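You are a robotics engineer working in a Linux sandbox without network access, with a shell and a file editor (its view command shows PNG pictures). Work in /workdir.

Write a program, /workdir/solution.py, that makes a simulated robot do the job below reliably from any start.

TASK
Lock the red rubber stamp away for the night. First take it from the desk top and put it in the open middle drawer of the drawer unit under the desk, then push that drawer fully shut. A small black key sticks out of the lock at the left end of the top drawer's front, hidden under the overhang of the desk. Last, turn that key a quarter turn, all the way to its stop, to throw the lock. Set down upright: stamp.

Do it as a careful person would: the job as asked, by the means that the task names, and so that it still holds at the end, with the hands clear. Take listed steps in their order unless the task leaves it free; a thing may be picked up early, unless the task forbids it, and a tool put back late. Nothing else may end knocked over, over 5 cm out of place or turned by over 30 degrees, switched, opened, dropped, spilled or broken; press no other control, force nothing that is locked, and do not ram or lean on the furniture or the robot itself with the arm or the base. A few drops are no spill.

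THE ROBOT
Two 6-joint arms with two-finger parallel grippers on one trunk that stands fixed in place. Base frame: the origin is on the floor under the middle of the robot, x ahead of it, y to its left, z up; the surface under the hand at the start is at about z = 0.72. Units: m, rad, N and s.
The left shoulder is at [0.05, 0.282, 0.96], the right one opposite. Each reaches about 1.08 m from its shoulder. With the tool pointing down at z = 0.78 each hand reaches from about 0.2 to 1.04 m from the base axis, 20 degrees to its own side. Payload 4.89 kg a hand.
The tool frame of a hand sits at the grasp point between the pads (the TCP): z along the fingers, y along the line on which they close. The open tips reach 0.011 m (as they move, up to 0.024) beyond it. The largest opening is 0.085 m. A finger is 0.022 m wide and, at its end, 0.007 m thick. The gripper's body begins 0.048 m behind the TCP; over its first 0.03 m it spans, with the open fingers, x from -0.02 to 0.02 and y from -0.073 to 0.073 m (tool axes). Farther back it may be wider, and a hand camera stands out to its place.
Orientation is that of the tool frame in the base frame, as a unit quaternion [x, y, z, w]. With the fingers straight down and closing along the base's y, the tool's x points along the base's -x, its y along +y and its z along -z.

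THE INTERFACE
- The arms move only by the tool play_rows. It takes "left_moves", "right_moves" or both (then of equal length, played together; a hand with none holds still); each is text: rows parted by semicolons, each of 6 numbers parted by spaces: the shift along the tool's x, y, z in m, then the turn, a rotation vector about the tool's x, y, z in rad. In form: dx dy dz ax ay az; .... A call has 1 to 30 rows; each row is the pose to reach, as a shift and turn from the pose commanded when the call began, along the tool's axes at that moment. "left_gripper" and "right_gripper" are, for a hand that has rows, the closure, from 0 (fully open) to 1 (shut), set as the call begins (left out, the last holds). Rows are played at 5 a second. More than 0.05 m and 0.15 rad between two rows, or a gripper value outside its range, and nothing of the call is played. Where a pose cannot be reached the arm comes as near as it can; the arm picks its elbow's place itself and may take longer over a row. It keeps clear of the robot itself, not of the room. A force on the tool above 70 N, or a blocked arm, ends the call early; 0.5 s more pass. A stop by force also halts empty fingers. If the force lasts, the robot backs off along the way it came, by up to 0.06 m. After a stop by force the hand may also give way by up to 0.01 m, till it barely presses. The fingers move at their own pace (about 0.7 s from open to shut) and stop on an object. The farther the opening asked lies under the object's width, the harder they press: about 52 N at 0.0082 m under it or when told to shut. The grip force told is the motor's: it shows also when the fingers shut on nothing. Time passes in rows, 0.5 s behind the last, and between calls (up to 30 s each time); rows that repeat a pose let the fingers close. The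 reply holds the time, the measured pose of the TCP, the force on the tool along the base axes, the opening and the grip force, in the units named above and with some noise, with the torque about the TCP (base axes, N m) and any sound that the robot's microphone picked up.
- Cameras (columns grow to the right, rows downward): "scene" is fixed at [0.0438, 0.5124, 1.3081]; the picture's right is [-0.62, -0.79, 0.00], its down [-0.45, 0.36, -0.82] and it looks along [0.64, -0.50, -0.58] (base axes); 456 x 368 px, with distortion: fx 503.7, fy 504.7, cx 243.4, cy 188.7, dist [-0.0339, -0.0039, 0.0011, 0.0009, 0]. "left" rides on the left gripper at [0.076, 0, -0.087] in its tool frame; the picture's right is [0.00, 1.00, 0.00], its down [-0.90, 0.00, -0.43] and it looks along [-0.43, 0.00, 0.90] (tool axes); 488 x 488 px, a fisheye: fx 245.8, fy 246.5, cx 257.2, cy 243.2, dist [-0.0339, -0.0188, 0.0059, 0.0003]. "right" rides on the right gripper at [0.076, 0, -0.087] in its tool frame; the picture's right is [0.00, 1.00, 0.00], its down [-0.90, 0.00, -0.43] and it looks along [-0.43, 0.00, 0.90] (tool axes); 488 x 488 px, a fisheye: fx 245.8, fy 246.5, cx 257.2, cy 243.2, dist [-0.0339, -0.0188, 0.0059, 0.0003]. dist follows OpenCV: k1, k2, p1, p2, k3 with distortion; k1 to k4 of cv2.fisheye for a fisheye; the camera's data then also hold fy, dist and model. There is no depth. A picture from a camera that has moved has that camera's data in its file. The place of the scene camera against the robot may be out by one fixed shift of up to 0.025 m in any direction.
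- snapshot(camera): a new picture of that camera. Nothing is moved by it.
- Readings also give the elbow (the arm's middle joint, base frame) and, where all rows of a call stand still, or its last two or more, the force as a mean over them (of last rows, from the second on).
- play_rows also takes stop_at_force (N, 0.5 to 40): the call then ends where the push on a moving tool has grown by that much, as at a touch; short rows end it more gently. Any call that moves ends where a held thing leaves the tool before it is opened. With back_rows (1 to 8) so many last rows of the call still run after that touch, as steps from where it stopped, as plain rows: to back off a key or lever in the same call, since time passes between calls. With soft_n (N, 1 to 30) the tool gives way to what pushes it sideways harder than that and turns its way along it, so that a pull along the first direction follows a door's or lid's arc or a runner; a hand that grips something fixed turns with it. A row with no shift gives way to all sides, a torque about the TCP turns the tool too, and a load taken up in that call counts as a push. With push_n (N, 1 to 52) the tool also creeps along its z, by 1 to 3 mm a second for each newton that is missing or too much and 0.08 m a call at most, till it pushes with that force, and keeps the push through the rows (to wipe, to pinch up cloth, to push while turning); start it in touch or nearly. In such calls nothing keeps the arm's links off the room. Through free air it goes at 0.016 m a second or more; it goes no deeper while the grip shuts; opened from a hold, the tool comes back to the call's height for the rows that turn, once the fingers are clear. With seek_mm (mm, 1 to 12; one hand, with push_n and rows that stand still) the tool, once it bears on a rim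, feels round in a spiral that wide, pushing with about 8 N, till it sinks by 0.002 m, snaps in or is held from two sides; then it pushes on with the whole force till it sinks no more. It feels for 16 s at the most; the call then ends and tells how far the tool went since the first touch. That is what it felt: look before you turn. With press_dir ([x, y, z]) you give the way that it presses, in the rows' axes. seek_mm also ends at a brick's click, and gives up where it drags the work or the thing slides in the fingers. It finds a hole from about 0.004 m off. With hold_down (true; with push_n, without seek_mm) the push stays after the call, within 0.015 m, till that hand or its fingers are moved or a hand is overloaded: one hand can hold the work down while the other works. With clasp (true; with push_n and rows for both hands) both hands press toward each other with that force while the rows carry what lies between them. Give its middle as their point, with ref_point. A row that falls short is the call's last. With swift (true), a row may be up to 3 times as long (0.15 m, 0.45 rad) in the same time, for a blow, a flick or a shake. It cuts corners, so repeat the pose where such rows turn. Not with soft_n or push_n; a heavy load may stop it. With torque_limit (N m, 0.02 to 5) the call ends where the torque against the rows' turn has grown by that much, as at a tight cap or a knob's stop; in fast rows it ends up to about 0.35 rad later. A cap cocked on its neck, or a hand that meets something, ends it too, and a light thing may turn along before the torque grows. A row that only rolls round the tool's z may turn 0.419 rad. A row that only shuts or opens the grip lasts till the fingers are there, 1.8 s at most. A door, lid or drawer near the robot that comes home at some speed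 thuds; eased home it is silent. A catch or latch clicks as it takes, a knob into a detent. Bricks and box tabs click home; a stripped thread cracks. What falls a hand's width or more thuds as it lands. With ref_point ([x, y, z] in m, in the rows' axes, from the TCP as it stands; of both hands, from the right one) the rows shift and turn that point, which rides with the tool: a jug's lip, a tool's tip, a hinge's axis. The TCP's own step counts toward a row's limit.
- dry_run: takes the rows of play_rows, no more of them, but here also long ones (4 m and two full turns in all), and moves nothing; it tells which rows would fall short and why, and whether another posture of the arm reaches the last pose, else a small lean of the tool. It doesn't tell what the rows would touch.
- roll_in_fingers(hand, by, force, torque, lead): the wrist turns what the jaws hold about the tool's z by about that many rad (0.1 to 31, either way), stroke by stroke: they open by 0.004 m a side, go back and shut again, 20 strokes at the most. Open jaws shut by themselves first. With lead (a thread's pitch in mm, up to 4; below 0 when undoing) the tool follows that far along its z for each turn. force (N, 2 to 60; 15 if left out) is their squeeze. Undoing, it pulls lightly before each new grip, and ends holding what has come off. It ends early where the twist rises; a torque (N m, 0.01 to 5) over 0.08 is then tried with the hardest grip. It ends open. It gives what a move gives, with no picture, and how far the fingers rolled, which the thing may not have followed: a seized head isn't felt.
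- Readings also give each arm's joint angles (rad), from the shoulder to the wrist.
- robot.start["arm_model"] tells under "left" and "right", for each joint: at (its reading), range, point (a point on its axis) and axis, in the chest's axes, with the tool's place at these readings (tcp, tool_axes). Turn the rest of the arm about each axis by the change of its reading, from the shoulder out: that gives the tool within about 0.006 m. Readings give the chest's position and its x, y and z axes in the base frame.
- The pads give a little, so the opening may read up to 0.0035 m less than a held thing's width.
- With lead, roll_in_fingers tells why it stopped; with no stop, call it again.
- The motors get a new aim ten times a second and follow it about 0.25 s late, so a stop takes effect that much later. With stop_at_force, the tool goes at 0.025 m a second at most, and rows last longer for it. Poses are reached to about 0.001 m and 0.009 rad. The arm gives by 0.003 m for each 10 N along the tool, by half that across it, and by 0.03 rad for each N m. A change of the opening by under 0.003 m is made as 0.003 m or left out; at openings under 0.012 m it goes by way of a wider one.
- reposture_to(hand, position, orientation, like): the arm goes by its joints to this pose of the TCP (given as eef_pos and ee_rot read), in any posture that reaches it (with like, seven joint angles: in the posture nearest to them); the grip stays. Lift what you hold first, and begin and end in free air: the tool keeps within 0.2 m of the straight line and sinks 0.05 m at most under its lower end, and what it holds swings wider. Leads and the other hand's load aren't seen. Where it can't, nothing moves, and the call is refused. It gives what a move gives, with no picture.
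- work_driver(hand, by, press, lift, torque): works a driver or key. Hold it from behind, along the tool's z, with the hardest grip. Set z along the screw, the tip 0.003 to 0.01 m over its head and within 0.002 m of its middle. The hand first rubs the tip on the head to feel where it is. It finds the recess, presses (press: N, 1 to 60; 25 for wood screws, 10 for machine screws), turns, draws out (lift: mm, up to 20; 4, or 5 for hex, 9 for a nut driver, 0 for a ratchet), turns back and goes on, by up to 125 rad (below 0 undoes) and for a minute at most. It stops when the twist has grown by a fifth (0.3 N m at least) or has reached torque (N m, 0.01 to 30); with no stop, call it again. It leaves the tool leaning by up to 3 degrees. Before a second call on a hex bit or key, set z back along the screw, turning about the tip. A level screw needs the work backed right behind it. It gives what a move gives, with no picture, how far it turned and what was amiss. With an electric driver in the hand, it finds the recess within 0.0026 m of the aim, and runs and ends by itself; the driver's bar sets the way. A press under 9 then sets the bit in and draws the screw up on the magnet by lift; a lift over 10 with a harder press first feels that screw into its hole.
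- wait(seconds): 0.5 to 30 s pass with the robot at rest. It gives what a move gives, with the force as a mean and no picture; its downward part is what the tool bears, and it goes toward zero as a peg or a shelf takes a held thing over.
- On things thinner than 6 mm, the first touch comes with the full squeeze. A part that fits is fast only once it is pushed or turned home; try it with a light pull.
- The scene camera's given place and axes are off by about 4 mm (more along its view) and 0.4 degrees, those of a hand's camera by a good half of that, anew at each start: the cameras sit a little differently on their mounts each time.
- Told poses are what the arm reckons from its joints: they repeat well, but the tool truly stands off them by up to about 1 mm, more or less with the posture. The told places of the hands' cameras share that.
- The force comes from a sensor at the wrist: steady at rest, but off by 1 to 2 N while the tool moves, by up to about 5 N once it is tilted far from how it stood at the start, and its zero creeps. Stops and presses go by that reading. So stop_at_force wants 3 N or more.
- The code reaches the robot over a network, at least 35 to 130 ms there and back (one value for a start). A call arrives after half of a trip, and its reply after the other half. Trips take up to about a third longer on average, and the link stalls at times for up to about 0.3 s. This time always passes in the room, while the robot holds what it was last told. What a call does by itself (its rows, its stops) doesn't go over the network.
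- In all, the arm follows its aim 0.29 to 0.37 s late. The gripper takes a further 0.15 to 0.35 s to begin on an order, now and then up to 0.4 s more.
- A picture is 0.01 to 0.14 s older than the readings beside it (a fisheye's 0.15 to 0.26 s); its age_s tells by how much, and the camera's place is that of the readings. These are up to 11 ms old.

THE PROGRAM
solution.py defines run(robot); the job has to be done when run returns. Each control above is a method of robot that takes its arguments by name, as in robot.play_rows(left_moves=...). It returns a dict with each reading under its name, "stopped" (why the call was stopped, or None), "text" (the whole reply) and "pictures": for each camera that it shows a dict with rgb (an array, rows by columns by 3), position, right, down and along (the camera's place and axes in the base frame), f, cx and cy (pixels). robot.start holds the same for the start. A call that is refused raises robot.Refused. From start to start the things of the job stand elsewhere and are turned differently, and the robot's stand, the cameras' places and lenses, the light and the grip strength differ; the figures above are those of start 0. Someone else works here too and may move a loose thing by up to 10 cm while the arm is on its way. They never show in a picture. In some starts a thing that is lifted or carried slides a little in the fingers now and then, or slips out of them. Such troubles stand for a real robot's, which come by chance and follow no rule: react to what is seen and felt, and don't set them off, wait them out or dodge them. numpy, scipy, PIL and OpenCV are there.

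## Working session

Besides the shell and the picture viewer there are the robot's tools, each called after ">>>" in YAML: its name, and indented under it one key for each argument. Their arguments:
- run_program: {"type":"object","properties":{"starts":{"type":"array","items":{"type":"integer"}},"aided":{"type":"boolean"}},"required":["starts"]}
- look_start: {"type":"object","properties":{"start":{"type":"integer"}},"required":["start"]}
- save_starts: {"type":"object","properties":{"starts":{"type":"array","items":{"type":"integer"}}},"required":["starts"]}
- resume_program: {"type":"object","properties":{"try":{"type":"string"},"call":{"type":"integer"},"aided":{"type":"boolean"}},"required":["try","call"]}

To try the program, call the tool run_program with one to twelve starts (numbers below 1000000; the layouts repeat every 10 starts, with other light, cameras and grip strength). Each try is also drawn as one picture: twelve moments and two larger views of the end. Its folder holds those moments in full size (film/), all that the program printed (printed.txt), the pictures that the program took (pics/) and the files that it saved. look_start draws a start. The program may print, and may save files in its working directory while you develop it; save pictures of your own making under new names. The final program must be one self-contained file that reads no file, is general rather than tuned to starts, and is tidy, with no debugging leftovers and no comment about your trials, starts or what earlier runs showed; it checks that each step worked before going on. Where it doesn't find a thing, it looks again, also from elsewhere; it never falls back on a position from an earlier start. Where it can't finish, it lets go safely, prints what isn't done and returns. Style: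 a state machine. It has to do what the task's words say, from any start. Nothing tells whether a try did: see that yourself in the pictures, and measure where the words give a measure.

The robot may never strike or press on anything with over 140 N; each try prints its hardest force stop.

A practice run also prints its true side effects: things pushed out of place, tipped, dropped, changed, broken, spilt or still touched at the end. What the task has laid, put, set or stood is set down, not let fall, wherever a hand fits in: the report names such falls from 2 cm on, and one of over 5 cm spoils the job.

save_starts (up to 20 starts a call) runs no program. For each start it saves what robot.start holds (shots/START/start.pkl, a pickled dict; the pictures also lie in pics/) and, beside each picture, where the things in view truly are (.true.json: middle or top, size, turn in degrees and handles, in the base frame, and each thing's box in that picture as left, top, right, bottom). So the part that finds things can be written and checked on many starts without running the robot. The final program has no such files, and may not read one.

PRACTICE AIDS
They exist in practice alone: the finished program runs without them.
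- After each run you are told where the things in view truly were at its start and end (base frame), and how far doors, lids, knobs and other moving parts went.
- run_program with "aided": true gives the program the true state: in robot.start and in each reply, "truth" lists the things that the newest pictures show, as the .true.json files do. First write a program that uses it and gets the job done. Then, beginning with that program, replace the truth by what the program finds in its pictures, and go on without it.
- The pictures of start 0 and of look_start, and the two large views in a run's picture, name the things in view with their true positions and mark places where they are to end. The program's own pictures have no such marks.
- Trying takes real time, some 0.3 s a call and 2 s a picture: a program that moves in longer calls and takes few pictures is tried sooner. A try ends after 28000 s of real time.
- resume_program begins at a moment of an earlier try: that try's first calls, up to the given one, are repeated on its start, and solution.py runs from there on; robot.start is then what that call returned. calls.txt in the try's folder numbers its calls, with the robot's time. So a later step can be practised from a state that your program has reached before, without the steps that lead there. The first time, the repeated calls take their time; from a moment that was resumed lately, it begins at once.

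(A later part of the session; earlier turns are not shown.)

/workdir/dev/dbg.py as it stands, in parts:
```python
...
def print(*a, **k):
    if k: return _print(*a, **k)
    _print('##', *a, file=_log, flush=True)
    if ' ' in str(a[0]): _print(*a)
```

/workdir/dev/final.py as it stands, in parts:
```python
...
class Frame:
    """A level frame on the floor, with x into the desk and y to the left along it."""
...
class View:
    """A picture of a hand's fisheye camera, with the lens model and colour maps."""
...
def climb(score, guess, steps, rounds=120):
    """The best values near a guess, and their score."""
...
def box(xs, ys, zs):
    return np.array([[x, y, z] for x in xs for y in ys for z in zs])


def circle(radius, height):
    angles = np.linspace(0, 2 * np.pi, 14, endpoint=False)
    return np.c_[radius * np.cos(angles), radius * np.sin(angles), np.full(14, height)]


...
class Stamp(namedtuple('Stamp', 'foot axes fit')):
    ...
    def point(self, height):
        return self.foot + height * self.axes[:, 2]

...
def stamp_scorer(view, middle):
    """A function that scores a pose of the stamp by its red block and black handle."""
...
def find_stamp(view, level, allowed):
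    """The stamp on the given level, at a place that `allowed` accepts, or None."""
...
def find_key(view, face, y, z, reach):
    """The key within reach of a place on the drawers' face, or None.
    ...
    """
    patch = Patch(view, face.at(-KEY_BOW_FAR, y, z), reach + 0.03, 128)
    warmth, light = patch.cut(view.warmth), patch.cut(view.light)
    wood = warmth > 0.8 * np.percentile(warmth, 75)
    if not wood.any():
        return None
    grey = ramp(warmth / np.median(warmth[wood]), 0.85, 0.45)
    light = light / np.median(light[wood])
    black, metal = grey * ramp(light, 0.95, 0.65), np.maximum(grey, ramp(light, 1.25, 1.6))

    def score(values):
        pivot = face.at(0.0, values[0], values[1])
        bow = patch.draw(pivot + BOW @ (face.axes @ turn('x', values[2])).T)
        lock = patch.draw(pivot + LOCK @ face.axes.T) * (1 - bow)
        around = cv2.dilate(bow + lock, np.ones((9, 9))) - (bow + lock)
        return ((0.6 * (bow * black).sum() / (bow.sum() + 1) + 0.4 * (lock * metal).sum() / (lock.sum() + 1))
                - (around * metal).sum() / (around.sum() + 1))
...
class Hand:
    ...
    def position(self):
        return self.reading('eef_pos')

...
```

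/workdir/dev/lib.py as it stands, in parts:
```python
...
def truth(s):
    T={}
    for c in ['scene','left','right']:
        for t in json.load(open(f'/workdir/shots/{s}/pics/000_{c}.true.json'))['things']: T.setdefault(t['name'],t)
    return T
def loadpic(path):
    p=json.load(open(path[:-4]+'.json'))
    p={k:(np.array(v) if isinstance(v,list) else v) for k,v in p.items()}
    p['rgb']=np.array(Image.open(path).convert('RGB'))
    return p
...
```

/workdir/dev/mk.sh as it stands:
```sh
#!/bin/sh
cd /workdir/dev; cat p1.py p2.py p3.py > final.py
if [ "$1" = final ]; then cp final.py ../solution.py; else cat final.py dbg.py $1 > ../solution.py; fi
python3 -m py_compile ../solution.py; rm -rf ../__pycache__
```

View /workdir/z.png

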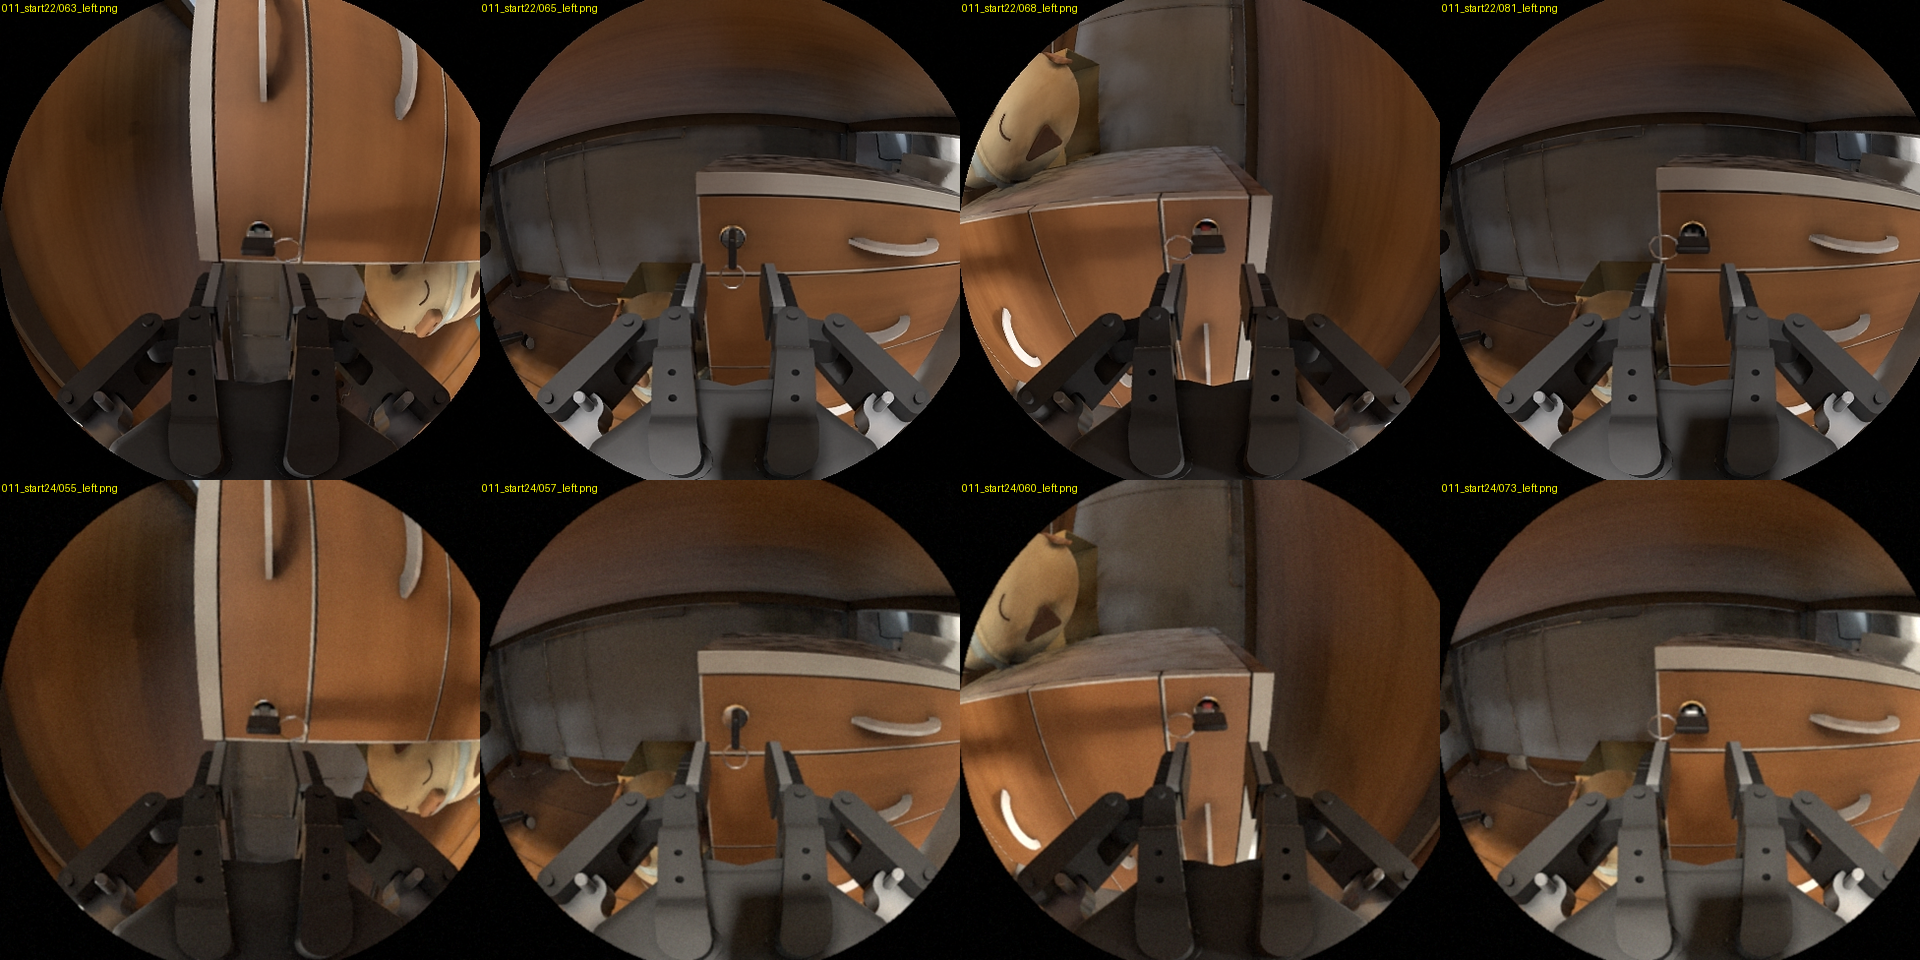

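```bash
cd /workdir/dev; cat > t9.py <<'E'
import glob,sys,re,importlib
from lib import loadpic,truth
F=importlib.import_module(sys.argv[1]); import numpy as np
res=[]
for d in sorted(glob.glob('../runs/011_start*'))+[f'../runs/009_start{s}' for s in (3,5,6,7,9)]:
    s=int(d.split('start')[-1]); ins=truth(s%10)['inside of the pedestal middle drawer']['top']; face=F.Frame((ins[0]+.13,ins[1]))
    fs=sorted(glob.glob(d+'/pics/*left.png'))[-5:]; r=[]
    for i,f in enumerate(fs):
        v=F.View(loadpic(f)); k=F.find_key(v,face,.165,.519,.03 if i==0 else .01)
        r.append([(k.y-.163)*1e3,(k.z-.517)*1e3,(np.degrees(k.angle)+45)%180-45,k.fit] if k else [np.nan]*4)
    fp=[F.find_key(F.View(loadpic(fs[0])),face,y,z,.03) for y,z in ((.09,.517),(.163,.45),(.23,.517),(.16,.58))]
    res.append(r); r=np.array(r)
    print(s,r[:,3].round(2),'mid',((r[1]+r[3])/2)[:2].round(1),'ang',r[:,2].round(),'false',[k and round(float(k.fit),2) for k in fp])
E
sed -i 's/    black, metal = grey \* ramp(light, 0.95, 0.65), np.maximum(grey, ramp(light, 1.25, 1.6))/    black = np.maximum(grey * ramp(light, 0.95, 0.65), ramp(light, 0.6, 0.4))\n    metal = np.maximum.reduce([grey, black, ramp(light, 1.25, 1.6)])/' p2.py; ./mk.sh; python3 t9.py final
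cat > t10.py <<'E'
import glob,re,numpy as np
from lib import loadpic
import final as F
from scipy.optimize import minimize
data=[]
for d in sorted(glob.glob('../runs/011_start*')):
    t=open(d+'/log.txt').read(); fs=sorted(glob.glob(d+'/pics/*left.png'))
    for f in fs[-12:-9]+fs[-6:-5]:
        v=F.View(loadpic(f)); lv=.72 if v.position[2]>.8 else .367
        S=F.find_stamp(v,lv,lambda p:np.linalg.norm(p[:2]-v.position[:2])<.2)
        if S and S.tilt<.1 and (lv<.5 or v.position[2]>.89): data.append((v,S,F.stamp_scorer(v,S.point(.016))))
print(len(data),np.mean([d[1].fit for d in data]))
def sc(p):
    F.BLOCK=F.box((-p[0],p[0]),(-p[1],p[1]),(p[2],p[3])); P=((p[4],p[3]),(p[4],p[5]),(p[6],p[7]),(p[8],.067))
    F.STEM=np.vstack([F.circle(*r) for r in P[:2]]); F.KNOB=np.vstack([F.circle(*r) for r in P[1:]])
    return np.mean([s(S.foot+[p[9],0,0],S.axes) for v,S,s in data])
p,f=F.climb(sc,[.027,.017,.002,.023,.006,.043,.0138,.055,.0115,0],[.001]*10,900); print(np.round(p*1e3,1),f)
E
python3 t10.py
```

```text
20 [0.7  0.69 0.62 0.65 0.72] mid [-1.   0.4] ang [ -1.  -2.   3. -11.  98.] false [None, None, None, None]
21 [0.58 0.71 0.64 0.7  0.71] mid [-0.9  0.6] ang [ 2. -2.  4. -9. 83.] false [None, None, None, None]
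22 [0.75 0.69 0.7  0.64 0.76] mid [-0.3  0.9] ang [-1. -2.  4.  2. 81.] false [None, None, None, None]
23 [0.69 0.73 0.73 0.71 0.72] mid [-0.7  0.1] ang [ -3.  -1.  -0.  11. 102.] false [None, None, None, None]
24 [0.72 0.75 0.63 0.66 0.72] mid [0.2 0.9] ang [-2. -2.  3. -3. 82.] false [None, None, None, None]
25 [0.74 0.74 0.73 0.75 0.75] mid [-1.   0.7] ang [ 0. -1. -0.  3. 93.] false [None, None, None, None]
26 [0.61 0.73 0.76 0.72 0.7 ] mid [-0.3  0.5] ang [  4.  -2.  -1.  -5. 102.] false [None, None, None, None]
27 [0.68 0.71 0.64 0.65 0.73] mid [-0.1  0.1] ang [-1. -2.  0.  2. 86.] false [None, None, None, None]
28 [0.78 0.71 0.73 0.69 0.72] mid [-1.4  0.1] ang [ 2. -2.  0.  3. 95.] false [None, None, None, None]
29 [0.62 0.69 0.73 0.71 0.73] mid [0.2 0.6] ang [ -0.  -1.   3.  14. 102.] false [None, None, None, None]
36 [0.63 0.69 0.75 0.71 0.72] mid [-0.8  0. ] ang [  2.  -1.   2.  14. 106.] false [None, None, None, None]
38 [0.71 0.74 0.73 0.71 0.77] mid [ 0.7 -0.1] ang [ 0. -1. -3.  3. 94.] false [None, None, None, None]
3 [0.61 0.67 0.71 0.73 0.8 ] mid [-0.5  0.5] ang [ 3.  0.  1. -8. 83.] false [None, None, None, None]
5 [0.76 0.73 0.74 0.74 0.78] mid [-0.7  1.1] ang [ 0.  0.  1. -5. 82.] false [None, None, None, None]
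6 [0.61 0.77 0.72 0.77 0.72] mid [-0.5  0.5] ang [ 3. -0.  1. -0. 85.] false [None, None, None, None]
7 [0.7  0.71 0.7  0.74 0.77] mid [-0.5  0.8] ang [ 0.  0.  1. -4. 87.] false [None, None, None, None]
9 [0.69 0.62 0.73 0.69 0.78] mid [-0.3  0.7] ang [-1. -0. -1. -3. 83.] false [None, None, None, None]
36 0.8109233561489317
[26.  16.2  6.5 19.1  4.2 50.4 13.  52.5  9.3 -0.3] 0.8864713311195374
```

```bash
cd /workdir && ls dev runs | head -100 && cat dev/mk.sh && cat dev/p1.py
```

```text
dev:
a.py
base.py
dbg.py
ex1.py
ex2.py
ex3.py
ex4.py
final.py
gr.py
kin.py
lib.py
mk.sh
mont.py
p1.py
p12.py
p2.py
p3.py
rep.py
rep2.py
t1.py
t10.py
t2.py
t3.py
t4.py
t5.py
t6.py
t7.py
t8.py
t9.py

runs:
002_start8
003_start0
004_start0
005_start0
006_start1
006_start10
006_start11
006_start12
006_start2
006_start3
006_start4
006_start5
006_start6
006_start7
006_start8
006_start9
007_start0
007_start2
007_start6
007_start8
008_start6
009_start3
009_start5
009_start6
009_start7
009_start8
009_start9
010_start8
011_start20
011_start21
011_start22
011_start23
011_start24
011_start25
011_start26
011_start27
011_start28
011_start29
011_start36
011_start38
#!/bin/sh
cd /workdir/dev; cat p1.py p2.py p3.py > final.py
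if [ "$1" = final ]; then cp final.py ../solution.py; else cat final.py dbg.py $1 > ../solution.py; fi
python3 -m py_compile ../solution.py; rm -rf ../__pycache__
"""Put the red stamp in the open drawer, push the drawer shut and turn the key.

The left hand does the work and its camera does the looking.  Job is the state
machine: each of its states does one step, checks it and names the next state.
Lengths are in metres, angles in radians, and places in the robot's base frame.
"""
from collections import Counter, namedtuple

import cv2
import numpy as np
from scipy.optimize import minimize
from scipy.spatial.transform import Rotation

UP = np.array([0.0, 0.0, 1.0])

# Sizes of the furniture.  Where it stands is found in the pictures.
DESK_Z = 0.72
DESK_OVERHANG = 0.17
DESK_DEPTH = 0.36
DRAWER_FLOOR_Z = 0.367
DRAWER_WALL_Z = 0.468
DRAWER_FRONT_Z = 0.483
DRAWER_HALF_WIDTH = 0.167
DRAWER_FRONT_THICKNESS = 0.018
KEY_LEFT, KEY_Z = 0.163, 0.517
KEY_BOW_NEAR, KEY_BOW_FAR = 0.034, 0.010
KEY_BOW_HALF_WIDTH, KEY_BOW_HALF_THICKNESS = 0.0115, 0.003
LOCK_RADIUS = 0.010

# Shape of the stamp, from the middle of its foot: the block, and (radius, height) up the handle.
BLOCK_HALF_LENGTH, BLOCK_HALF_WIDTH, BLOCK_TOP = 0.027, 0.017, 0.023
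HANDLE_PROFILE = ((0.006, BLOCK_TOP), (0.006, 0.043), (0.0138, 0.055), (0.0115, 0.067))
KNOB_RADIUS, KNOB_HEIGHT = HANDLE_PROFILE[2]

# The gripper: how far shut fingers reach past the TCP, widths, and closures.
FINGER_REACH, FINGER_HALF_WIDTH, HAND_HALF_WIDTH = 0.020, 0.011, 0.073
OPEN, OFF_STAMP, OFF_KEY, SHUT = 0.0, 0.4, 0.65, 1.0

# Metres and radians for each row of a move.
BRISK, STEADY, SLOW, CREEP = 0.04, 0.02, 0.005, 0.002
SWING = 0.12

# Where the hands go.  Heights at the stamp count from the level that it rests on.
PARKING_PLACE = (0.5, -0.42, 1.0)
SURVEY_PLACES = ((0.46, -0.03, 0.92), (0.40, -0.15, 0.96), (0.52, 0.10, 0.96))
LOOKOUTS = ((0.14, 0.20), (0.14, -0.03), (0.14, 0.42), (0.22, 0.10), (0.22, 0.32))
LOOKOUT_HEIGHT, HOVER_HEIGHT, CLEAR_HEIGHT, GRIP_HEIGHT = 0.21, 0.15, 0.10, 0.057
CARRY_LIFT = 0.02
PLACE_DEPTH = 0.085
PUSH_LEFT, PUSH_Z = 0.11, 0.45
KEY_LOOK_GAP, KEY_GRIP_GAP, KEY_PINCH_GAP = 0.085, 0.045, 0.028

# The pushing hand leans over as it goes under the desk: distances past the edge, and pitches.
PUSH_PITCHES = ((-0.18, -0.09, 0.03, 0.12), np.radians([0, 25, 50, 55]))

# Before a near desk the forearm comes close to its edge, so the wrist is held lower.
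# By the distance of that edge: a factor on the pushing pitch, and the hand's upward tilt at the key.
DESK_DISTANCES, PUSH_PITCH_FACTORS, KEY_TILTS = (0.53, 0.63), (1.12, 1.0), np.radians([10, 4])

# Joint angles with the wrist turned over, so that the forearm stays low under the desk.
LOW_WRIST_POSTURE = (0.3, 1.45, 0.0, 1.85, 1.7, -1.6, 0.0)

QUARTER_TURN = np.pi / 2
MAX_VISITS = 8


# ---------------------------------------------------------------- geometry

def turn(axis, angle):
    """The matrix of a turn about a base axis, given as 'x', 'y' or 'z'."""
    return Rotation.from_euler(axis, angle).as_matrix()


def tool_axes(yaw=0.0, pitch=0.0, roll=0.0):
    """Tool orientation.  At pitch 0 the fingers point down, at a right angle along the yaw."""
    return turn('z', yaw) @ turn('y', np.pi - pitch) @ turn('z', roll)


def ramp(value, low, high):
    """0 at low, 1 at high and linear between."""
    return np.clip((value - low) / (high - low), 0.0, 1.0)


class Frame:
    """A level frame on the floor, with x into the desk and y to the left along it."""

    def __init__(self, origin=(0.0, 0.0), yaw=0.0):
        self.origin = np.array([origin[0], origin[1], 0.0])
        self.yaw = yaw
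        self.axes = turn('z', yaw)

    def at(self, x, y, z):
        return self.origin + np.stack(np.broadcast_arrays(x, y, z), -1) @ self.axes.T

    def local(self, point):
        return (np.asarray(point) - self.origin) @ self.axes

    def shifted(self, x, y):
        return Frame(self.at(x, y, 0.0), self.yaw)


class View:
    """A picture of a hand's fisheye camera, with the lens model and colour maps."""

    def __init__(self, picture):
        self.position = np.array(picture['position'], float)
        axes = np.array([picture['right'], picture['down'], picture['along']], float)
        self.axes = Rotation.from_matrix(axes.T).as_matrix()
        self.focal = np.array([picture['f'], picture['fy']], float)
        self.centre = np.array([picture['cx'], picture['cy']], float)
        self.lens = np.r_[np.array(picture['dist'], float)[3::-1], 1.0]
        self.rgb = cv2.GaussianBlur(np.asarray(picture['rgb'], np.float32), (0, 0), 0.6)
        red, green, blue = cv2.split(self.rgb)
        self.light = self.rgb.max(axis=2)
        self.warmth = np.log((red + 8) / (blue + 8))
        hue = (green - blue) / np.maximum(red - blue, 1)
        self.red = (ramp((red - green) / (red + 6), 0.34, 0.48) * ramp(hue, 0.34, 0.20)
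                    * ramp(hue, -0.40, -0.25))

    def project(self, points):
        seen = (np.asarray(points) - self.position) @ self.axes
        side = np.maximum(np.hypot(seen[..., 0], seen[..., 1]), 1e-9)
        angle = np.arctan2(side, seen[..., 2])
        scale = angle * np.polyval(self.lens, angle ** 2) / side
        return self.centre + self.focal * seen[..., :2] * scale[..., None]

    def on_level(self, pixel, z):
        """Where the ray of a pixel meets the height z, or None."""
        offset = (np.asarray(pixel) - self.centre) / self.focal
        angle = radius = max(np.linalg.norm(offset), 1e-9)
        for _ in range(10):
            angle = radius / np.polyval(self.lens, angle ** 2)
        ray = self.axes @ np.r_[offset / radius * np.sin(angle), np.cos(angle)]
        if ray[2] * (z - self.position[2]) <= 0:
            return None
        return self.position + ray * (z - self.position[2]) / ray[2]

    def sample(self, image, points):
        """The values of a map of this picture at a two-dimensional array of points."""
        pixels = self.project(points).astype(np.float32)
        return cv2.remap(image, pixels[..., 0], pixels[..., 1], cv2.INTER_LINEAR)


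class Patch:
    """A square of a view round a point, in which outlines of convex bodies are drawn."""

    def __init__(self, view, point, radius, size=96):
        self.view, self.size = view, size
        half = view.focal[0] * np.arctan2(radius, np.linalg.norm(point - view.position)) * 1.15
        self.corner = view.project(point) - half
        self.zoom = size / (2 * half)

    def cut(self, image):
        shift = np.c_[np.eye(2) * self.zoom, -self.corner * self.zoom]
        return cv2.warpAffine(image, shift, (self.size, self.size))

    def draw(self, *bodies):
        """How much of each pixel the bodies cover; each is given by its corners."""
        canvas = np.zeros((3 * self.size, 3 * self.size), np.uint8)
        for body in bodies:
            pixels = (self.view.project(body) - self.corner) * self.zoom * 3 + 1
            cv2.fillConvexPoly(canvas, cv2.convexHull(np.int32(pixels * 16)), 255, shift=4)
        return cv2.resize(canvas, (self.size, self.size), interpolation=cv2.INTER_AREA) / np.float32(255)


def overlap(first, second):
    """The share that two masks have in common."""
    return np.minimum(first, second).sum() / (np.maximum(first, second).sum() + 1)


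def climb(score, guess, steps, rounds=120):
    """The best values near a guess, and their score."""
    guess, steps = np.array(guess, float), np.array(steps, float)
    simplex = np.vstack([np.zeros(len(steps)), np.eye(len(steps))])
    best = minimize(lambda x: -score(guess + x * steps), simplex[0], method='Nelder-Mead',
                    options=dict(initial_simplex=simplex, maxfev=rounds, xatol=0.02, fatol=1e-4))
    return guess + best.x * steps, -best.fun


# ---------------------------------------------------------------- finding the furniture

def warmth_step(view, frame, xs, ys, z, along):
    """On a level grid: how much warmer the colour gets over each cell, along x (0) or y (1)."""
    warmth = view.sample(view.warmth, frame.at(xs[:, None], ys[None, :], z))
    kernel = np.array([[-1, -1, -1, 0, 1, 1, 1]], np.float32) / 3
    return cv2.filter2D(warmth, -1, kernel if along else kernel.T)


def find_desk_edge(view):
    """A frame on the desk's front edge, where its grey band meets the wooden top, or None."""
    xs, ys = np.arange(0.05, 0.5, 0.0015), np.arange(-0.15, 0.35, 0.01)

    def edge_at(yaw):
        frame = Frame(view.position, yaw)
        step = np.clip(warmth_step(view, frame, xs, ys, DESK_Z, 0), -0.6, 0.6).mean(axis=1)
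        return step.max(), yaw, xs[step.argmax()]

    _, yaw, _ = max(edge_at(yaw) for yaw in np.radians(np.arange(-20, 20.1, 1.0)))
    strength, yaw, x = max(edge_at(yaw + more) for more in np.radians(np.arange(-1, 1.1, 0.2)))
    return Frame(view.position, yaw).shifted(x, 0.0) if strength > 0.22 else None


def find_drawer(view, desk):
    """A frame on the middle of the open drawer's face, or None.

    The drawer is a grey box, with a wooden front before it and the wooden floor on both sides.
    """
    cell = 0.002
    xs, ys = np.arange(-0.32, 0.08, cell), np.arange(-0.6, 0.6, cell)
    half, length = round(DRAWER_HALF_WIDTH / cell), round(0.1 / cell)
    front = -np.clip(warmth_step(view, desk, xs, ys, DRAWER_FRONT_Z, 0), -0.7, 0.7)
    front = cv2.blur(front, (2 * half - 9, 1))
    side = np.clip(warmth_step(view, desk, xs, ys, DRAWER_WALL_Z, 1), -0.7, 0.7)
    side = np.roll(cv2.blur(side, (1, length)), -length // 2 - 8, axis=0)
    left, right = np.roll(side, -half, axis=1), np.roll(-side, half, axis=1)
    score = (2 * front + left + right)[:-length - 8, half:-half]
    i, j = np.unravel_index(score.argmax(), score.shape)
    j += half
    if front[i, j] < 0.25 or left[i, j] + right[i, j] < 0.4:
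        return None
    return desk.shifted(xs[i] - DRAWER_FRONT_THICKNESS, ys[j])


def find_free_place(view, drawer):
    """The place on the drawer's floor, in reach of the hand, that is farthest from the things there.

    Things have sharp outlines, which the plain floor and the shadows on it have not.
    """
    cell = 0.003
    xs, ys = np.arange(0.066, 0.2, cell), np.arange(-0.135, 0.135, cell)
    colour = np.log(view.sample(view.rgb, drawer.at(xs[:, None], ys[None, :], DRAWER_FLOOR_Z + 0.01)) + 30)
    edges = np.hypot(*np.gradient(colour, axis=(0, 1))).max(axis=2) > 0.065
    room = cv2.distanceTransform(np.uint8(~edges), cv2.DIST_L2, 5)[abs(xs - PLACE_DEPTH).argmin()] * cell
    room[abs(ys) > DRAWER_HALF_WIDTH - HAND_HALF_WIDTH - 0.012] = 0.0
    if room.max() < BLOCK_HALF_LENGTH + 0.008:
        return None
    return drawer.at(PLACE_DEPTH, ys[room.argmax()], DRAWER_FLOOR_Z)


# ---------------------------------------------------------------- finding the stamp

def box(xs, ys, zs):
    return np.array([[x, y, z] for x in xs for y in ys for z in zs])


def circle(radius, height):
    angles = np.linspace(0, 2 * np.pi, 14, endpoint=False)
    return np.c_[radius * np.cos(angles), radius * np.sin(angles), np.full(14, height)]


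BLOCK = box((-BLOCK_HALF_LENGTH, BLOCK_HALF_LENGTH), (-BLOCK_HALF_WIDTH, BLOCK_HALF_WIDTH),
            (0.002, BLOCK_TOP))
STEM = np.vstack([circle(*ring) for ring in HANDLE_PROFILE[:2]])
KNOB = np.vstack([circle(*ring) for ring in HANDLE_PROFILE[1:]])


class Stamp(namedtuple('Stamp', 'foot axes fit')):
    """The stamp's pose: the middle of its foot, its axes, and how well that fits the picture."""

    def point(self, height):
        return self.foot + height * self.axes[:, 2]

    @property
    def tilt(self):
        return np.arccos(np.clip(self.axes[2, 2], -1, 1))


def stamp_scorer(view, middle):
    """A function that scores a pose of the stamp by its red block and black handle."""
    patch = Patch(view, middle, 0.07)
    red, light = patch.cut(view.red), patch.cut(view.light)
    level = np.percentile(light[red > 0.5], 70) if np.any(red > 0.5) else 255.0
    dark = ramp(light / level, 0.75, 0.5) * (1 - red)
    block_gain = red - (1 - red) * (1 - 0.8 * dark)
    handle_gain = 0.5 * dark - (1 - dark) * (1 - 0.5 * red)

    def score(foot, axes):
        block = patch.draw(foot + BLOCK @ axes.T)
        handle = patch.draw(foot + STEM @ axes.T, foot + KNOB @ axes.T)
        if (view.position - foot) @ axes[:, 2] > BLOCK_TOP:
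            block *= 1 - handle
        else:
            handle *= 1 - block
        gain = (block * block_gain).sum() + (handle * handle_gain).sum()
        return 2 * gain / (red.sum() + block.sum() + handle.sum() + 1)

    return score


RESTING = (np.eye(3), turn('x', np.pi / 2), turn('y', np.pi / 2))


def fit_resting_stamp(view, middle, level):
    """The best pose of a stamp that stands or lies on a level with its block near a point."""
    score = stamp_scorer(view, middle)

    def pose(resting, x, y, yaw):
        axes = turn('z', yaw) @ resting
        foot = np.array([x, y, 0.0]) - axes[:, 2] * BLOCK_TOP / 2
        foot[2] = level - min(0.0, (BLOCK @ axes.T)[:, 2].min())
        return foot, axes

    fits = []
    for resting in RESTING:
        def score_at(values):
            return score(*pose(resting, *values))
        guesses = [(middle[0], middle[1], yaw) for yaw in np.radians(np.arange(0, 360, 15))]
        for guess in sorted(guesses, key=score_at)[-4:]:
            values, fit = climb(score_at, guess, (0.005, 0.005, 0.25), 90)
            fits.append(Stamp(*pose(resting, *values), fit))
    return max(fits, key=lambda stamp: stamp.fit)


def find_stamp(view, level, allowed):
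    """The stamp on the given level, at a place that `allowed` accepts, or None."""
    mask = cv2.morphologyEx(np.uint8(view.red > 0.5), cv2.MORPH_CLOSE, np.ones((5, 5)))
    count, _, stats, centres = cv2.connectedComponentsWithStats(mask)
    found = []
    for area, centre in zip(stats[1:count, cv2.CC_STAT_AREA], centres[1:count]):
        middle = view.on_level(centre, level + BLOCK_TOP * 0.7)
        if middle is None or not allowed(middle):
            continue
        size = area * (np.linalg.norm(middle - view.position) / view.focal[0]) ** 2
        if 0.0004 < size < 0.004:
            found.append(fit_resting_stamp(view, middle, level))
    return max((stamp for stamp in found if stamp.fit > 0.45), key=lambda stamp: stamp.fit, default=None)
```

```bash
cd /workdir && cat dev/p2.py && cat dev/p3.py && cat dev/dbg.py
```

```text
# ---------------------------------------------------------------- finding the key

BOW = box((-KEY_BOW_NEAR, -KEY_BOW_FAR), (-KEY_BOW_HALF_THICKNESS, KEY_BOW_HALF_THICKNESS),
          (-KEY_BOW_HALF_WIDTH, KEY_BOW_HALF_WIDTH))
LOCK = np.vstack([circle(LOCK_RADIUS, depth) for depth in (0.0, -0.002)])[:, ::-1]

Key = namedtuple('Key', 'y z angle fit')


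def find_key(view, face, y, z, reach):
    """The key within reach of a place on the drawers' face, or None.

    It shows as a black bow on a metal disc, with wood all round.  Its angle counts clockwise
    from upright, and is the same again after half a turn.
    """
    patch = Patch(view, face.at(-KEY_BOW_FAR, y, z), reach + 0.03, 128)
    warmth, light = patch.cut(view.warmth), patch.cut(view.light)
    wood = warmth > 0.8 * np.percentile(warmth, 75)
    if not wood.any():
        return None
    grey = ramp(warmth / np.median(warmth[wood]), 0.85, 0.45)
    light = light / np.median(light[wood])
    black = np.maximum(grey * ramp(light, 0.95, 0.65), ramp(light, 0.6, 0.4))
    metal = np.maximum.reduce([grey, black, ramp(light, 1.25, 1.6)])

    def score(values):
        pivot = face.at(0.0, values[0], values[1])
        bow = patch.draw(pivot + BOW @ (face.axes @ turn('x', values[2])).T)
        lock = patch.draw(pivot + LOCK @ face.axes.T) * (1 - bow)
        around = cv2.dilate(bow + lock, np.ones((9, 9))) - (bow + lock)
        return ((0.6 * (bow * black).sum() / (bow.sum() + 1) + 0.4 * (lock * metal).sum() / (lock.sum() + 1))
                - (around * metal).sum() / (around.sum() + 1))

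    offsets = np.arange(-reach, reach + 1e-6, 0.005)
    fits = []
    for angle in np.radians([0, 45, 90, 135]):
        guess = max(((y + dy, z + dz, angle) for dy in offsets for dz in offsets), key=score)
        values, fit = climb(score, guess, (0.002, 0.002, 0.2))
        fits.append(Key(*values, fit))
    best = max(fits, key=lambda key: key.fit)
    return best if best.fit > 0.4 else None


# ---------------------------------------------------------------- moving

class Trouble(Exception):
    """The job cannot go on."""


class Hand:
    """One arm and its latest readings."""

    def __init__(self, robot, side):
        self.robot, self.side, self.reply = robot, side, robot.start
        self.sounds = ''

    def reading(self, name):
        return np.array(self.reply[f'{self.side}_{name}'], float)

    @property
    def position(self):
        return self.reading('eef_pos')

    @property
    def axes(self):
        return Rotation.from_quat(self.reading('ee_rot')).as_matrix()

    def holds(self, width, tolerance):
        return abs(self.reading('gripper_width') - width) < tolerance and self.reading('finger_force') > 5

    def look(self):
        return View(self.robot.snapshot(camera=self.side)['pictures'][self.side])

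    def play(self, rows, **options):
        """Plays rows of shifts and turns in the tool's axes.  False if the call was stopped."""
        options[f'{self.side}_moves'] = '; '.join(' '.join(f'{value:.5f}' for value in row) for row in rows)
        self.reply = self.robot.play_rows(**options)
        self.sounds += str(self.reply.get('heard', ''))
        return not self.reply['stopped']

    def grip(self, closure):
        self.play(np.zeros((4, 6)), **{f'{self.side}_gripper': closure})

    def shift(self, offset, spin=(0.0, 0.0, 0.0), step=STEADY, swing=SWING, **guards):
        """Shifts and turns by vectors in the base axes, and settles.  False if stopped on the way."""
        count = int(max(np.linalg.norm(offset) / step, np.linalg.norm(spin) / swing)) + 1
        for done in range(0, count, 29):
            row = np.r_[offset @ self.axes, spin @ self.axes] / count
            rows = [row * (index + 1) for index in range(min(29, count - done))]
            if not self.play(rows + rows[-1:], **guards):
                return False
        return True

    def head_for(self, position, axes=None, step=STEADY, **guards):
        """Goes straight toward a pose.  False if stopped on the way."""
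        spin = np.zeros(3) if axes is None else Rotation.from_matrix(axes @ self.axes.T).as_rotvec()
        return self.shift(position - self.position, spin, step, **guards)

    def move(self, position, axes=None, step=BRISK):
        """Goes straight to a pose through free air."""
        if not self.head_for(position, axes, step):
            raise Trouble(f'a move was {self.reply["stopped"]}')
        if np.linalg.norm(position - self.position) > 0.01:
            raise Trouble('the hand cannot reach its place')

    def rise_to(self, z):
        if z > self.position[2]:
            self.move(np.r_[self.position[:2], z], step=STEADY)

    def reposture(self, position, axes, like):
        self.reply = self.robot.reposture_to(
            hand=self.side, position=position.tolist(), like=list(like),
            orientation=Rotation.from_matrix(axes).as_quat().tolist())
        if self.reply['stopped']:
            raise Trouble(f'the change of posture was {self.reply["stopped"]}')


# ---------------------------------------------------------------- the job

class Job:
    """The state machine.  A state is a method that returns the next state, or None at the end."""

    def __init__(self, robot):
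        self.robot = robot
        self.hand = Hand(robot, 'left')
        self.to_do = ['stand the stamp in the drawer', 'shut the drawer', 'turn the key']
        self.desk = None    # frame on the desk's edge, over the middle of the drawer
        self.drawer = None  # frame on the face of the open drawer
        self.face = None    # frame on the face of the shut drawer
        self.place = None   # where the stamp is to stand
        self.stamp = None   # the stamp as last seen
        self.key = None     # the key as last seen

    def run(self):
        state, visits = self.make_room, Counter()
        try:
            while state:
                visits[state.__name__] += 1
                if visits[state.__name__] > MAX_VISITS:
                    raise Trouble(f'the step {state.__name__} keeps failing')
                print(state.__name__)
                state = state()
            print('The stamp is locked away.')
        except (Trouble, self.robot.Refused) as trouble:
            print(f'Giving up: {trouble}.  Not done: {"; ".join(self.to_do)}.')
            self.let_go()

    def let_go(self):
        """Sets down the stamp if it is held, opens the hand and draws it back."""
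        hand = self.hand
        try:
            if self.holds_stamp():
                hand.shift(-0.45 * UP, step=SLOW, stop_at_force=4)
            hand.grip(OFF_STAMP)
            hand.shift(-0.07 * hand.axes[:, 2], step=SLOW, stop_at_force=10)
        except self.robot.Refused as refusal:
            print(f'The hand could not draw back: {refusal}.')

    # -------- the furniture

    def make_room(self):
        Hand(self.robot, 'right').move(np.array(PARKING_PLACE))
        self.hand.rise_to(DESK_Z + LOOKOUT_HEIGHT)
        return self.survey

    def see_furniture(self):
        """Looks for the desk's edge and the open drawer.  Gives the view if it shows both."""
        view = self.hand.look()
        edge = find_desk_edge(view)
        drawer = edge and find_drawer(view, edge)
        if not drawer:
            return None
        self.drawer, self.desk = drawer, edge.shifted(0.0, edge.local(drawer.origin)[1])
        return view

    def survey(self):
        """Finds the drawer from afar, and again from right above it, with a free place in it."""
        for position in SURVEY_PLACES:
            self.hand.move(np.array(position), tool_axes())
            if not self.see_furniture():
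                continue
            first = self.drawer
            self.hand.move(first.at(0.08, 0.06, DESK_Z + 0.10), tool_axes(first.yaw))
            view = self.see_furniture()
            self.hand.rise_to(DESK_Z + LOOKOUT_HEIGHT)
            if view and np.linalg.norm(self.drawer.origin - first.origin) < 0.02:
                self.place = find_free_place(view, self.drawer)
                if self.place is not None:
                    return self.search_stamp
        raise Trouble('no open drawer with room for the stamp is to be seen')

    # -------- the stamp

    @property
    def down(self):
        return tool_axes(self.desk.yaw)

    def holds_stamp(self):
        return self.hand.holds(2 * KNOB_RADIUS, 0.004)

    def see_stamp_on_desk(self):
        def on_desk(point):
            x, y, _ = self.desk.local(point)
            return 0.0 < x < DESK_DEPTH and -0.25 < y < 0.7
        return find_stamp(self.hand.look(), DESK_Z, on_desk)

    def see_stamp_in_drawer(self):
        def in_drawer(point):
            x, y, _ = self.drawer.local(point)
            return DRAWER_FRONT_THICKNESS < x < 0.36 and abs(y) < DRAWER_HALF_WIDTH
        return find_stamp(self.hand.look(), DRAWER_FLOOR_Z, in_drawer)

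    def search_stamp(self):
        self.hand.rise_to(DESK_Z + HOVER_HEIGHT)
        for x, y in LOOKOUTS:
            self.hand.move(self.desk.at(x, y, DESK_Z + LOOKOUT_HEIGHT), self.down)
            self.stamp = self.see_stamp_on_desk()
            if self.stamp:
                return self.hover
        raise Trouble('the stamp is not to be seen')

    def over_stamp(self, height):
        return np.r_[self.stamp.point(KNOB_HEIGHT)[:2], DESK_Z + height]

    def stamp_is_under_hand(self, tolerance):
        """Looks at the stamp anew, since it may have been moved."""
        self.stamp = self.see_stamp_on_desk()
        return self.stamp and np.linalg.norm((self.over_stamp(0.0) - self.hand.position)[:2]) < tolerance

    def hover(self):
        """Centres the open hand high over the stamp."""
        if not self.stamp:
            return self.search_stamp
        self.hand.rise_to(DESK_Z + HOVER_HEIGHT)
        self.hand.move(self.over_stamp(HOVER_HEIGHT), self.down)
        if not self.stamp_is_under_hand(0.015):
            return self.hover
        if self.stamp.tilt > 0.3:
            raise Trouble('the stamp lies on its side')
        return self.reach_down

    def reach_down(self):
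        """Brings the fingers down round the knob, in two stages with a look after each."""
        for height in (CLEAR_HEIGHT, GRIP_HEIGHT):
            free = self.hand.head_for(self.over_stamp(height), step=SLOW, stop_at_force=5)
            if not (self.stamp_is_under_hand(0.005) and free):
                return self.hover
        return self.pick_up

    def block_in_view(self):
        """Where the block of the held stamp shows in the hand's picture."""
        view = self.hand.look()
        block = self.hand.position + (GRIP_HEIGHT - BLOCK_TOP / 2) * self.hand.axes[:, 2]
        return Patch(view, block, 0.05).cut(view.red)

    def pick_up(self):
        """Takes the stamp by its knob and along the desk.  It is gripped anew if it slides on the way."""
        self.hand.grip(SHUT)
        if not self.holds_stamp():
            return self.start_over
        gripped = self.block_in_view()
        lifted = self.hand.position + CARRY_LIFT * UP
        for position in (lifted, self.desk.at(0.08, self.desk.local(self.place)[1], lifted[2])):
            if not (self.hand.head_for(position) and self.holds_stamp()):
                return self.start_over
            if overlap(self.block_in_view(), gripped) < 0.6:
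                return self.start_over
        return self.carry

    def start_over(self):
        """Sets the stamp down if it is still held, and lifts the open hand off it."""
        if self.holds_stamp():
            self.hand.shift(-2 * CARRY_LIFT * UP, step=CREEP, stop_at_force=4)
        self.hand.grip(OFF_STAMP)
        self.hand.rise_to(DESK_Z + HOVER_HEIGHT)
        self.hand.grip(OPEN)
        self.stamp = self.see_stamp_on_desk()
        return self.hover

    def carry(self):
        """Takes the stamp out over the drawer and down to just above its floor."""
        for height in (self.hand.position[2] - DRAWER_FLOOR_Z, GRIP_HEIGHT + 0.04):
            if not (self.hand.head_for(self.place + height * UP) and self.holds_stamp()):
                raise Trouble('the stamp was lost')
        return self.set_down

    def set_down(self):
        """Lowers the stamp till the drawer's floor bears it, and lets go."""
        if self.hand.head_for(self.place + (GRIP_HEIGHT - 0.012) * UP, step=CREEP, stop_at_force=4):
            raise Trouble("the stamp did not come down on the drawer's floor")
        self.hand.grip(OFF_STAMP)
        return self.check_stamp

    def check_stamp(self):
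        self.hand.rise_to(DRAWER_FLOOR_Z + 0.2)
        self.stamp = self.see_stamp_in_drawer()
        if not self.stamp or self.stamp.tilt > 0.3:
            raise Trouble('the stamp does not stand in the drawer')
        self.to_do.pop(0)
        return self.face_drawer

    # -------- the drawer

    def push_pose(self, x, z=PUSH_Z):
        factor = np.interp(self.desk.origin[0], DESK_DISTANCES, PUSH_PITCH_FACTORS)
        return self.desk.at(x, PUSH_LEFT, z), tool_axes(self.desk.yaw, factor * np.interp(x, *PUSH_PITCHES))

    def face_drawer(self):
        """Brings the shut fingers down before the drawer's front, beside its handle."""
        x = self.desk.local(self.drawer.origin)[0] - 0.035
        self.hand.grip(SHUT)
        self.hand.move(*self.push_pose(x, DRAWER_FRONT_Z + 0.08))
        if not self.hand.head_for(*self.push_pose(x), step=SLOW, stop_at_force=8):
            raise Trouble('something is in the way before the drawer')
        return self.push_drawer

    def push_till(self, force):
        """Pushes the drawer in, slowly at the end, till it resists with a force.  False if it never does."""
        stages = [(x, SLOW) for x in PUSH_PITCHES[0]] + [(DESK_OVERHANG + 0.005, CREEP)]
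        for x, step in stages:
            if x > self.desk.local(self.hand.position)[0]:
                if not self.hand.head_for(*self.push_pose(x), step=step, stop_at_force=force):
                    return True
        return False

    def push_drawer(self):
        """Pushes the drawer home: till its catch clicks, or else firmly against its stop."""
        self.hand.sounds = ''
        for force in (20, 40):
            if not self.push_till(force):
                raise Trouble("the hand did not meet the drawer's stop")
            fingertip = self.hand.position + self.hand.axes @ (-FINGER_HALF_WIDTH, 0.0, FINGER_REACH)
            x = self.desk.local(fingertip)[0]
            home = x > DESK_OVERHANG - 0.015
            if home and 'click' in self.hand.sounds:
                break
        if not home:
            raise Trouble('the drawer sticks')
        self.face = self.desk.shifted(x, 0.0)
        self.to_do.pop(0)
        return self.turn_wrist

    # -------- the key

    def turn_wrist(self):
        """Draws back into free air and turns the hand level, with its camera on top."""
        self.hand.move(self.face.at(-0.2, 0.25, 0.48))
        self.hand.grip(OFF_KEY)
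        self.hand.reposture(self.face.at(-0.2, 0.25, KEY_Z),
                            tool_axes(self.face.yaw - 0.26, QUARTER_TURN, np.pi), LOW_WRIST_POSTURE)
        return self.search_key

    def key_pose(self, gap, angle):
        """The pose for a key at that angle, pointing at its bow from about that gap to the face."""
        tilt = np.interp(self.desk.origin[0], DESK_DISTANCES, KEY_TILTS)
        axes = tool_axes(self.face.yaw, QUARTER_TURN + tilt, np.pi + angle)
        bow = self.face.at(-KEY_PINCH_GAP, self.key.y, self.key.z)
        return bow - (gap - KEY_PINCH_GAP) * axes[:, 2], axes

    def search_key(self):
        for gap, left in ((0.13, 0.0), (0.10, -0.03), (0.16, 0.02)):
            self.hand.move(self.face.at(-gap, KEY_LEFT + left, KEY_Z),
                           tool_axes(self.face.yaw, QUARTER_TURN, np.pi))
            self.key = find_key(self.hand.look(), self.face, KEY_LEFT, KEY_Z, 0.03)
            if self.key:
                return self.aim_at_key
        raise Trouble('the key is not to be seen')

    def see_key(self, angle):
        self.hand.move(*self.key_pose(KEY_LOOK_GAP, angle))
        return find_key(self.hand.look(), self.face, self.key.y, self.key.z, 0.01)

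    def aim_at_key(self):
        """Sights the key from both sides, so that errors of the camera's mount cancel out."""
        right, top, left = (self.see_key(angle) for angle in (QUARTER_TURN, 0.0, -QUARTER_TURN))
        if not (right and top and left):
            return self.search_key
        angle = (top.angle + np.pi / 4) % np.pi - np.pi / 4
        self.key = Key((right.y + left.y) / 2, (right.z + left.z) / 2, angle * (abs(angle) > 0.15), top.fit)
        return self.grip_key

    def leave_key(self):
        self.hand.grip(OFF_KEY)
        self.hand.shift((KEY_GRIP_GAP - KEY_LOOK_GAP) * self.hand.axes[:, 2], step=0.01)

    def grip_key(self):
        self.hand.move(*self.key_pose(KEY_LOOK_GAP, self.key.angle))
        if self.hand.head_for(*self.key_pose(KEY_GRIP_GAP, self.key.angle), step=SLOW, stop_at_force=5):
            aim = self.hand.position
            self.hand.grip(SHUT)
            if self.hand.holds(2 * KEY_BOW_HALF_THICKNESS, 0.003):
                self.hand.shift(self.hand.position - aim)
                return self.turn_key
        self.leave_key()
        return self.search_key

    def key_angle(self):
        """The angle of the key in the fingers, from the hand's roll."""
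        camera_side = self.hand.axes[:, 0] @ self.face.axes
        return np.arctan2(-camera_side[1], camera_side[2])

    def twist_key(self, way, torque):
        """Turns the key one way, slowly at the end, till it resists with a torque.  False if it never does."""
        for goal, swing in ((QUARTER_TURN - 0.15, 0.05), (QUARTER_TURN + 0.25, 0.015)):
            more = goal - way * self.key_angle()
            if more > 0 and not self.hand.shift(np.zeros(3), way * more * self.hand.axes[:, 2],
                                                swing=swing, torque_limit=torque):
                return True
        return False

    def turn_key(self):
        """Turns the key to its stop, a quarter turn from upright, and uses no more torque than it needs."""
        for way, torque in ((1, 0.4), (-1, 0.4), (1, 0.8), (-1, 0.8)):
            if way * self.key_angle() < -0.15:
                continue
            if self.twist_key(way, torque) and way * self.key_angle() > QUARTER_TURN - 0.03:
                self.leave_key()
                return self.check_key
        raise Trouble('the key does not turn to its stop')

    def check_key(self):
        key = self.see_key(0.0)
        if not key or abs(np.cos(key.angle)) > 0.25:
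            return self.search_key
        self.to_do.pop(0)
        return self.withdraw

    def withdraw(self):
        self.hand.move(self.hand.position - 0.1 * self.face.axes[:, 0])
        return None


def run(robot):
    Job(robot).run()


# ---- DEV ONLY
_log = open('log.txt', 'w')
def _L(*a):
    print(*a, file=_log, flush=True)
np.set_printoptions(precision=4, suppress=True, linewidth=200)
_play = Hand.play
def _p(self, rows, **o):
    r = _play(self, rows, **o); p = self.reply
    T = [(t.get('centre'), t.get('yaw'), t.get('tilt')) if t['name'] == 'paid stamp' else t.get('now') for t in p.get('truth', []) if t['name'] in ('paid stamp', 'pedestal key', 'pedestal middle drawer')]
    _L(f"{p['time_s']:6.1f}", self.side[0], self.position, np.degrees(Rotation.from_matrix(tool_axes().T @ self.axes).as_rotvec()).round(1), 'F', self.reading('ft_force'), 'T', self.reading('torque'), 'w', self.reading('gripper_width'), self.reading('finger_force'), p.get('heard', ''), (p['stopped'] or '')[28:75], T or '')
    return r
Hand.play = _p
def _wrap(name):
    f = globals()[name]
    def g(*a, **k):
        r = f(*a, **k)
        _L('   ', name, (r.origin, round(float(r.yaw), 3)) if isinstance(r, Frame) else (r.foot, round(float(r.tilt), 2), round(float(np.degrees(np.arctan2(r.axes[1, 0], r.axes[0, 0])))), round(float(r.fit), 2)) if isinstance(r, Stamp) else np.array(r))
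        return r
    globals()[name] = g
for _n in ('find_desk_edge', 'find_drawer', 'find_free_place', 'find_stamp', 'find_key', 'overlap'):
    _wrap(_n)
_print = print
def print(*a, **k):
    if k: return _print(*a, **k)
    _print('##', *a, file=_log, flush=True)
    if ' ' in str(a[0]): _print(*a)
```

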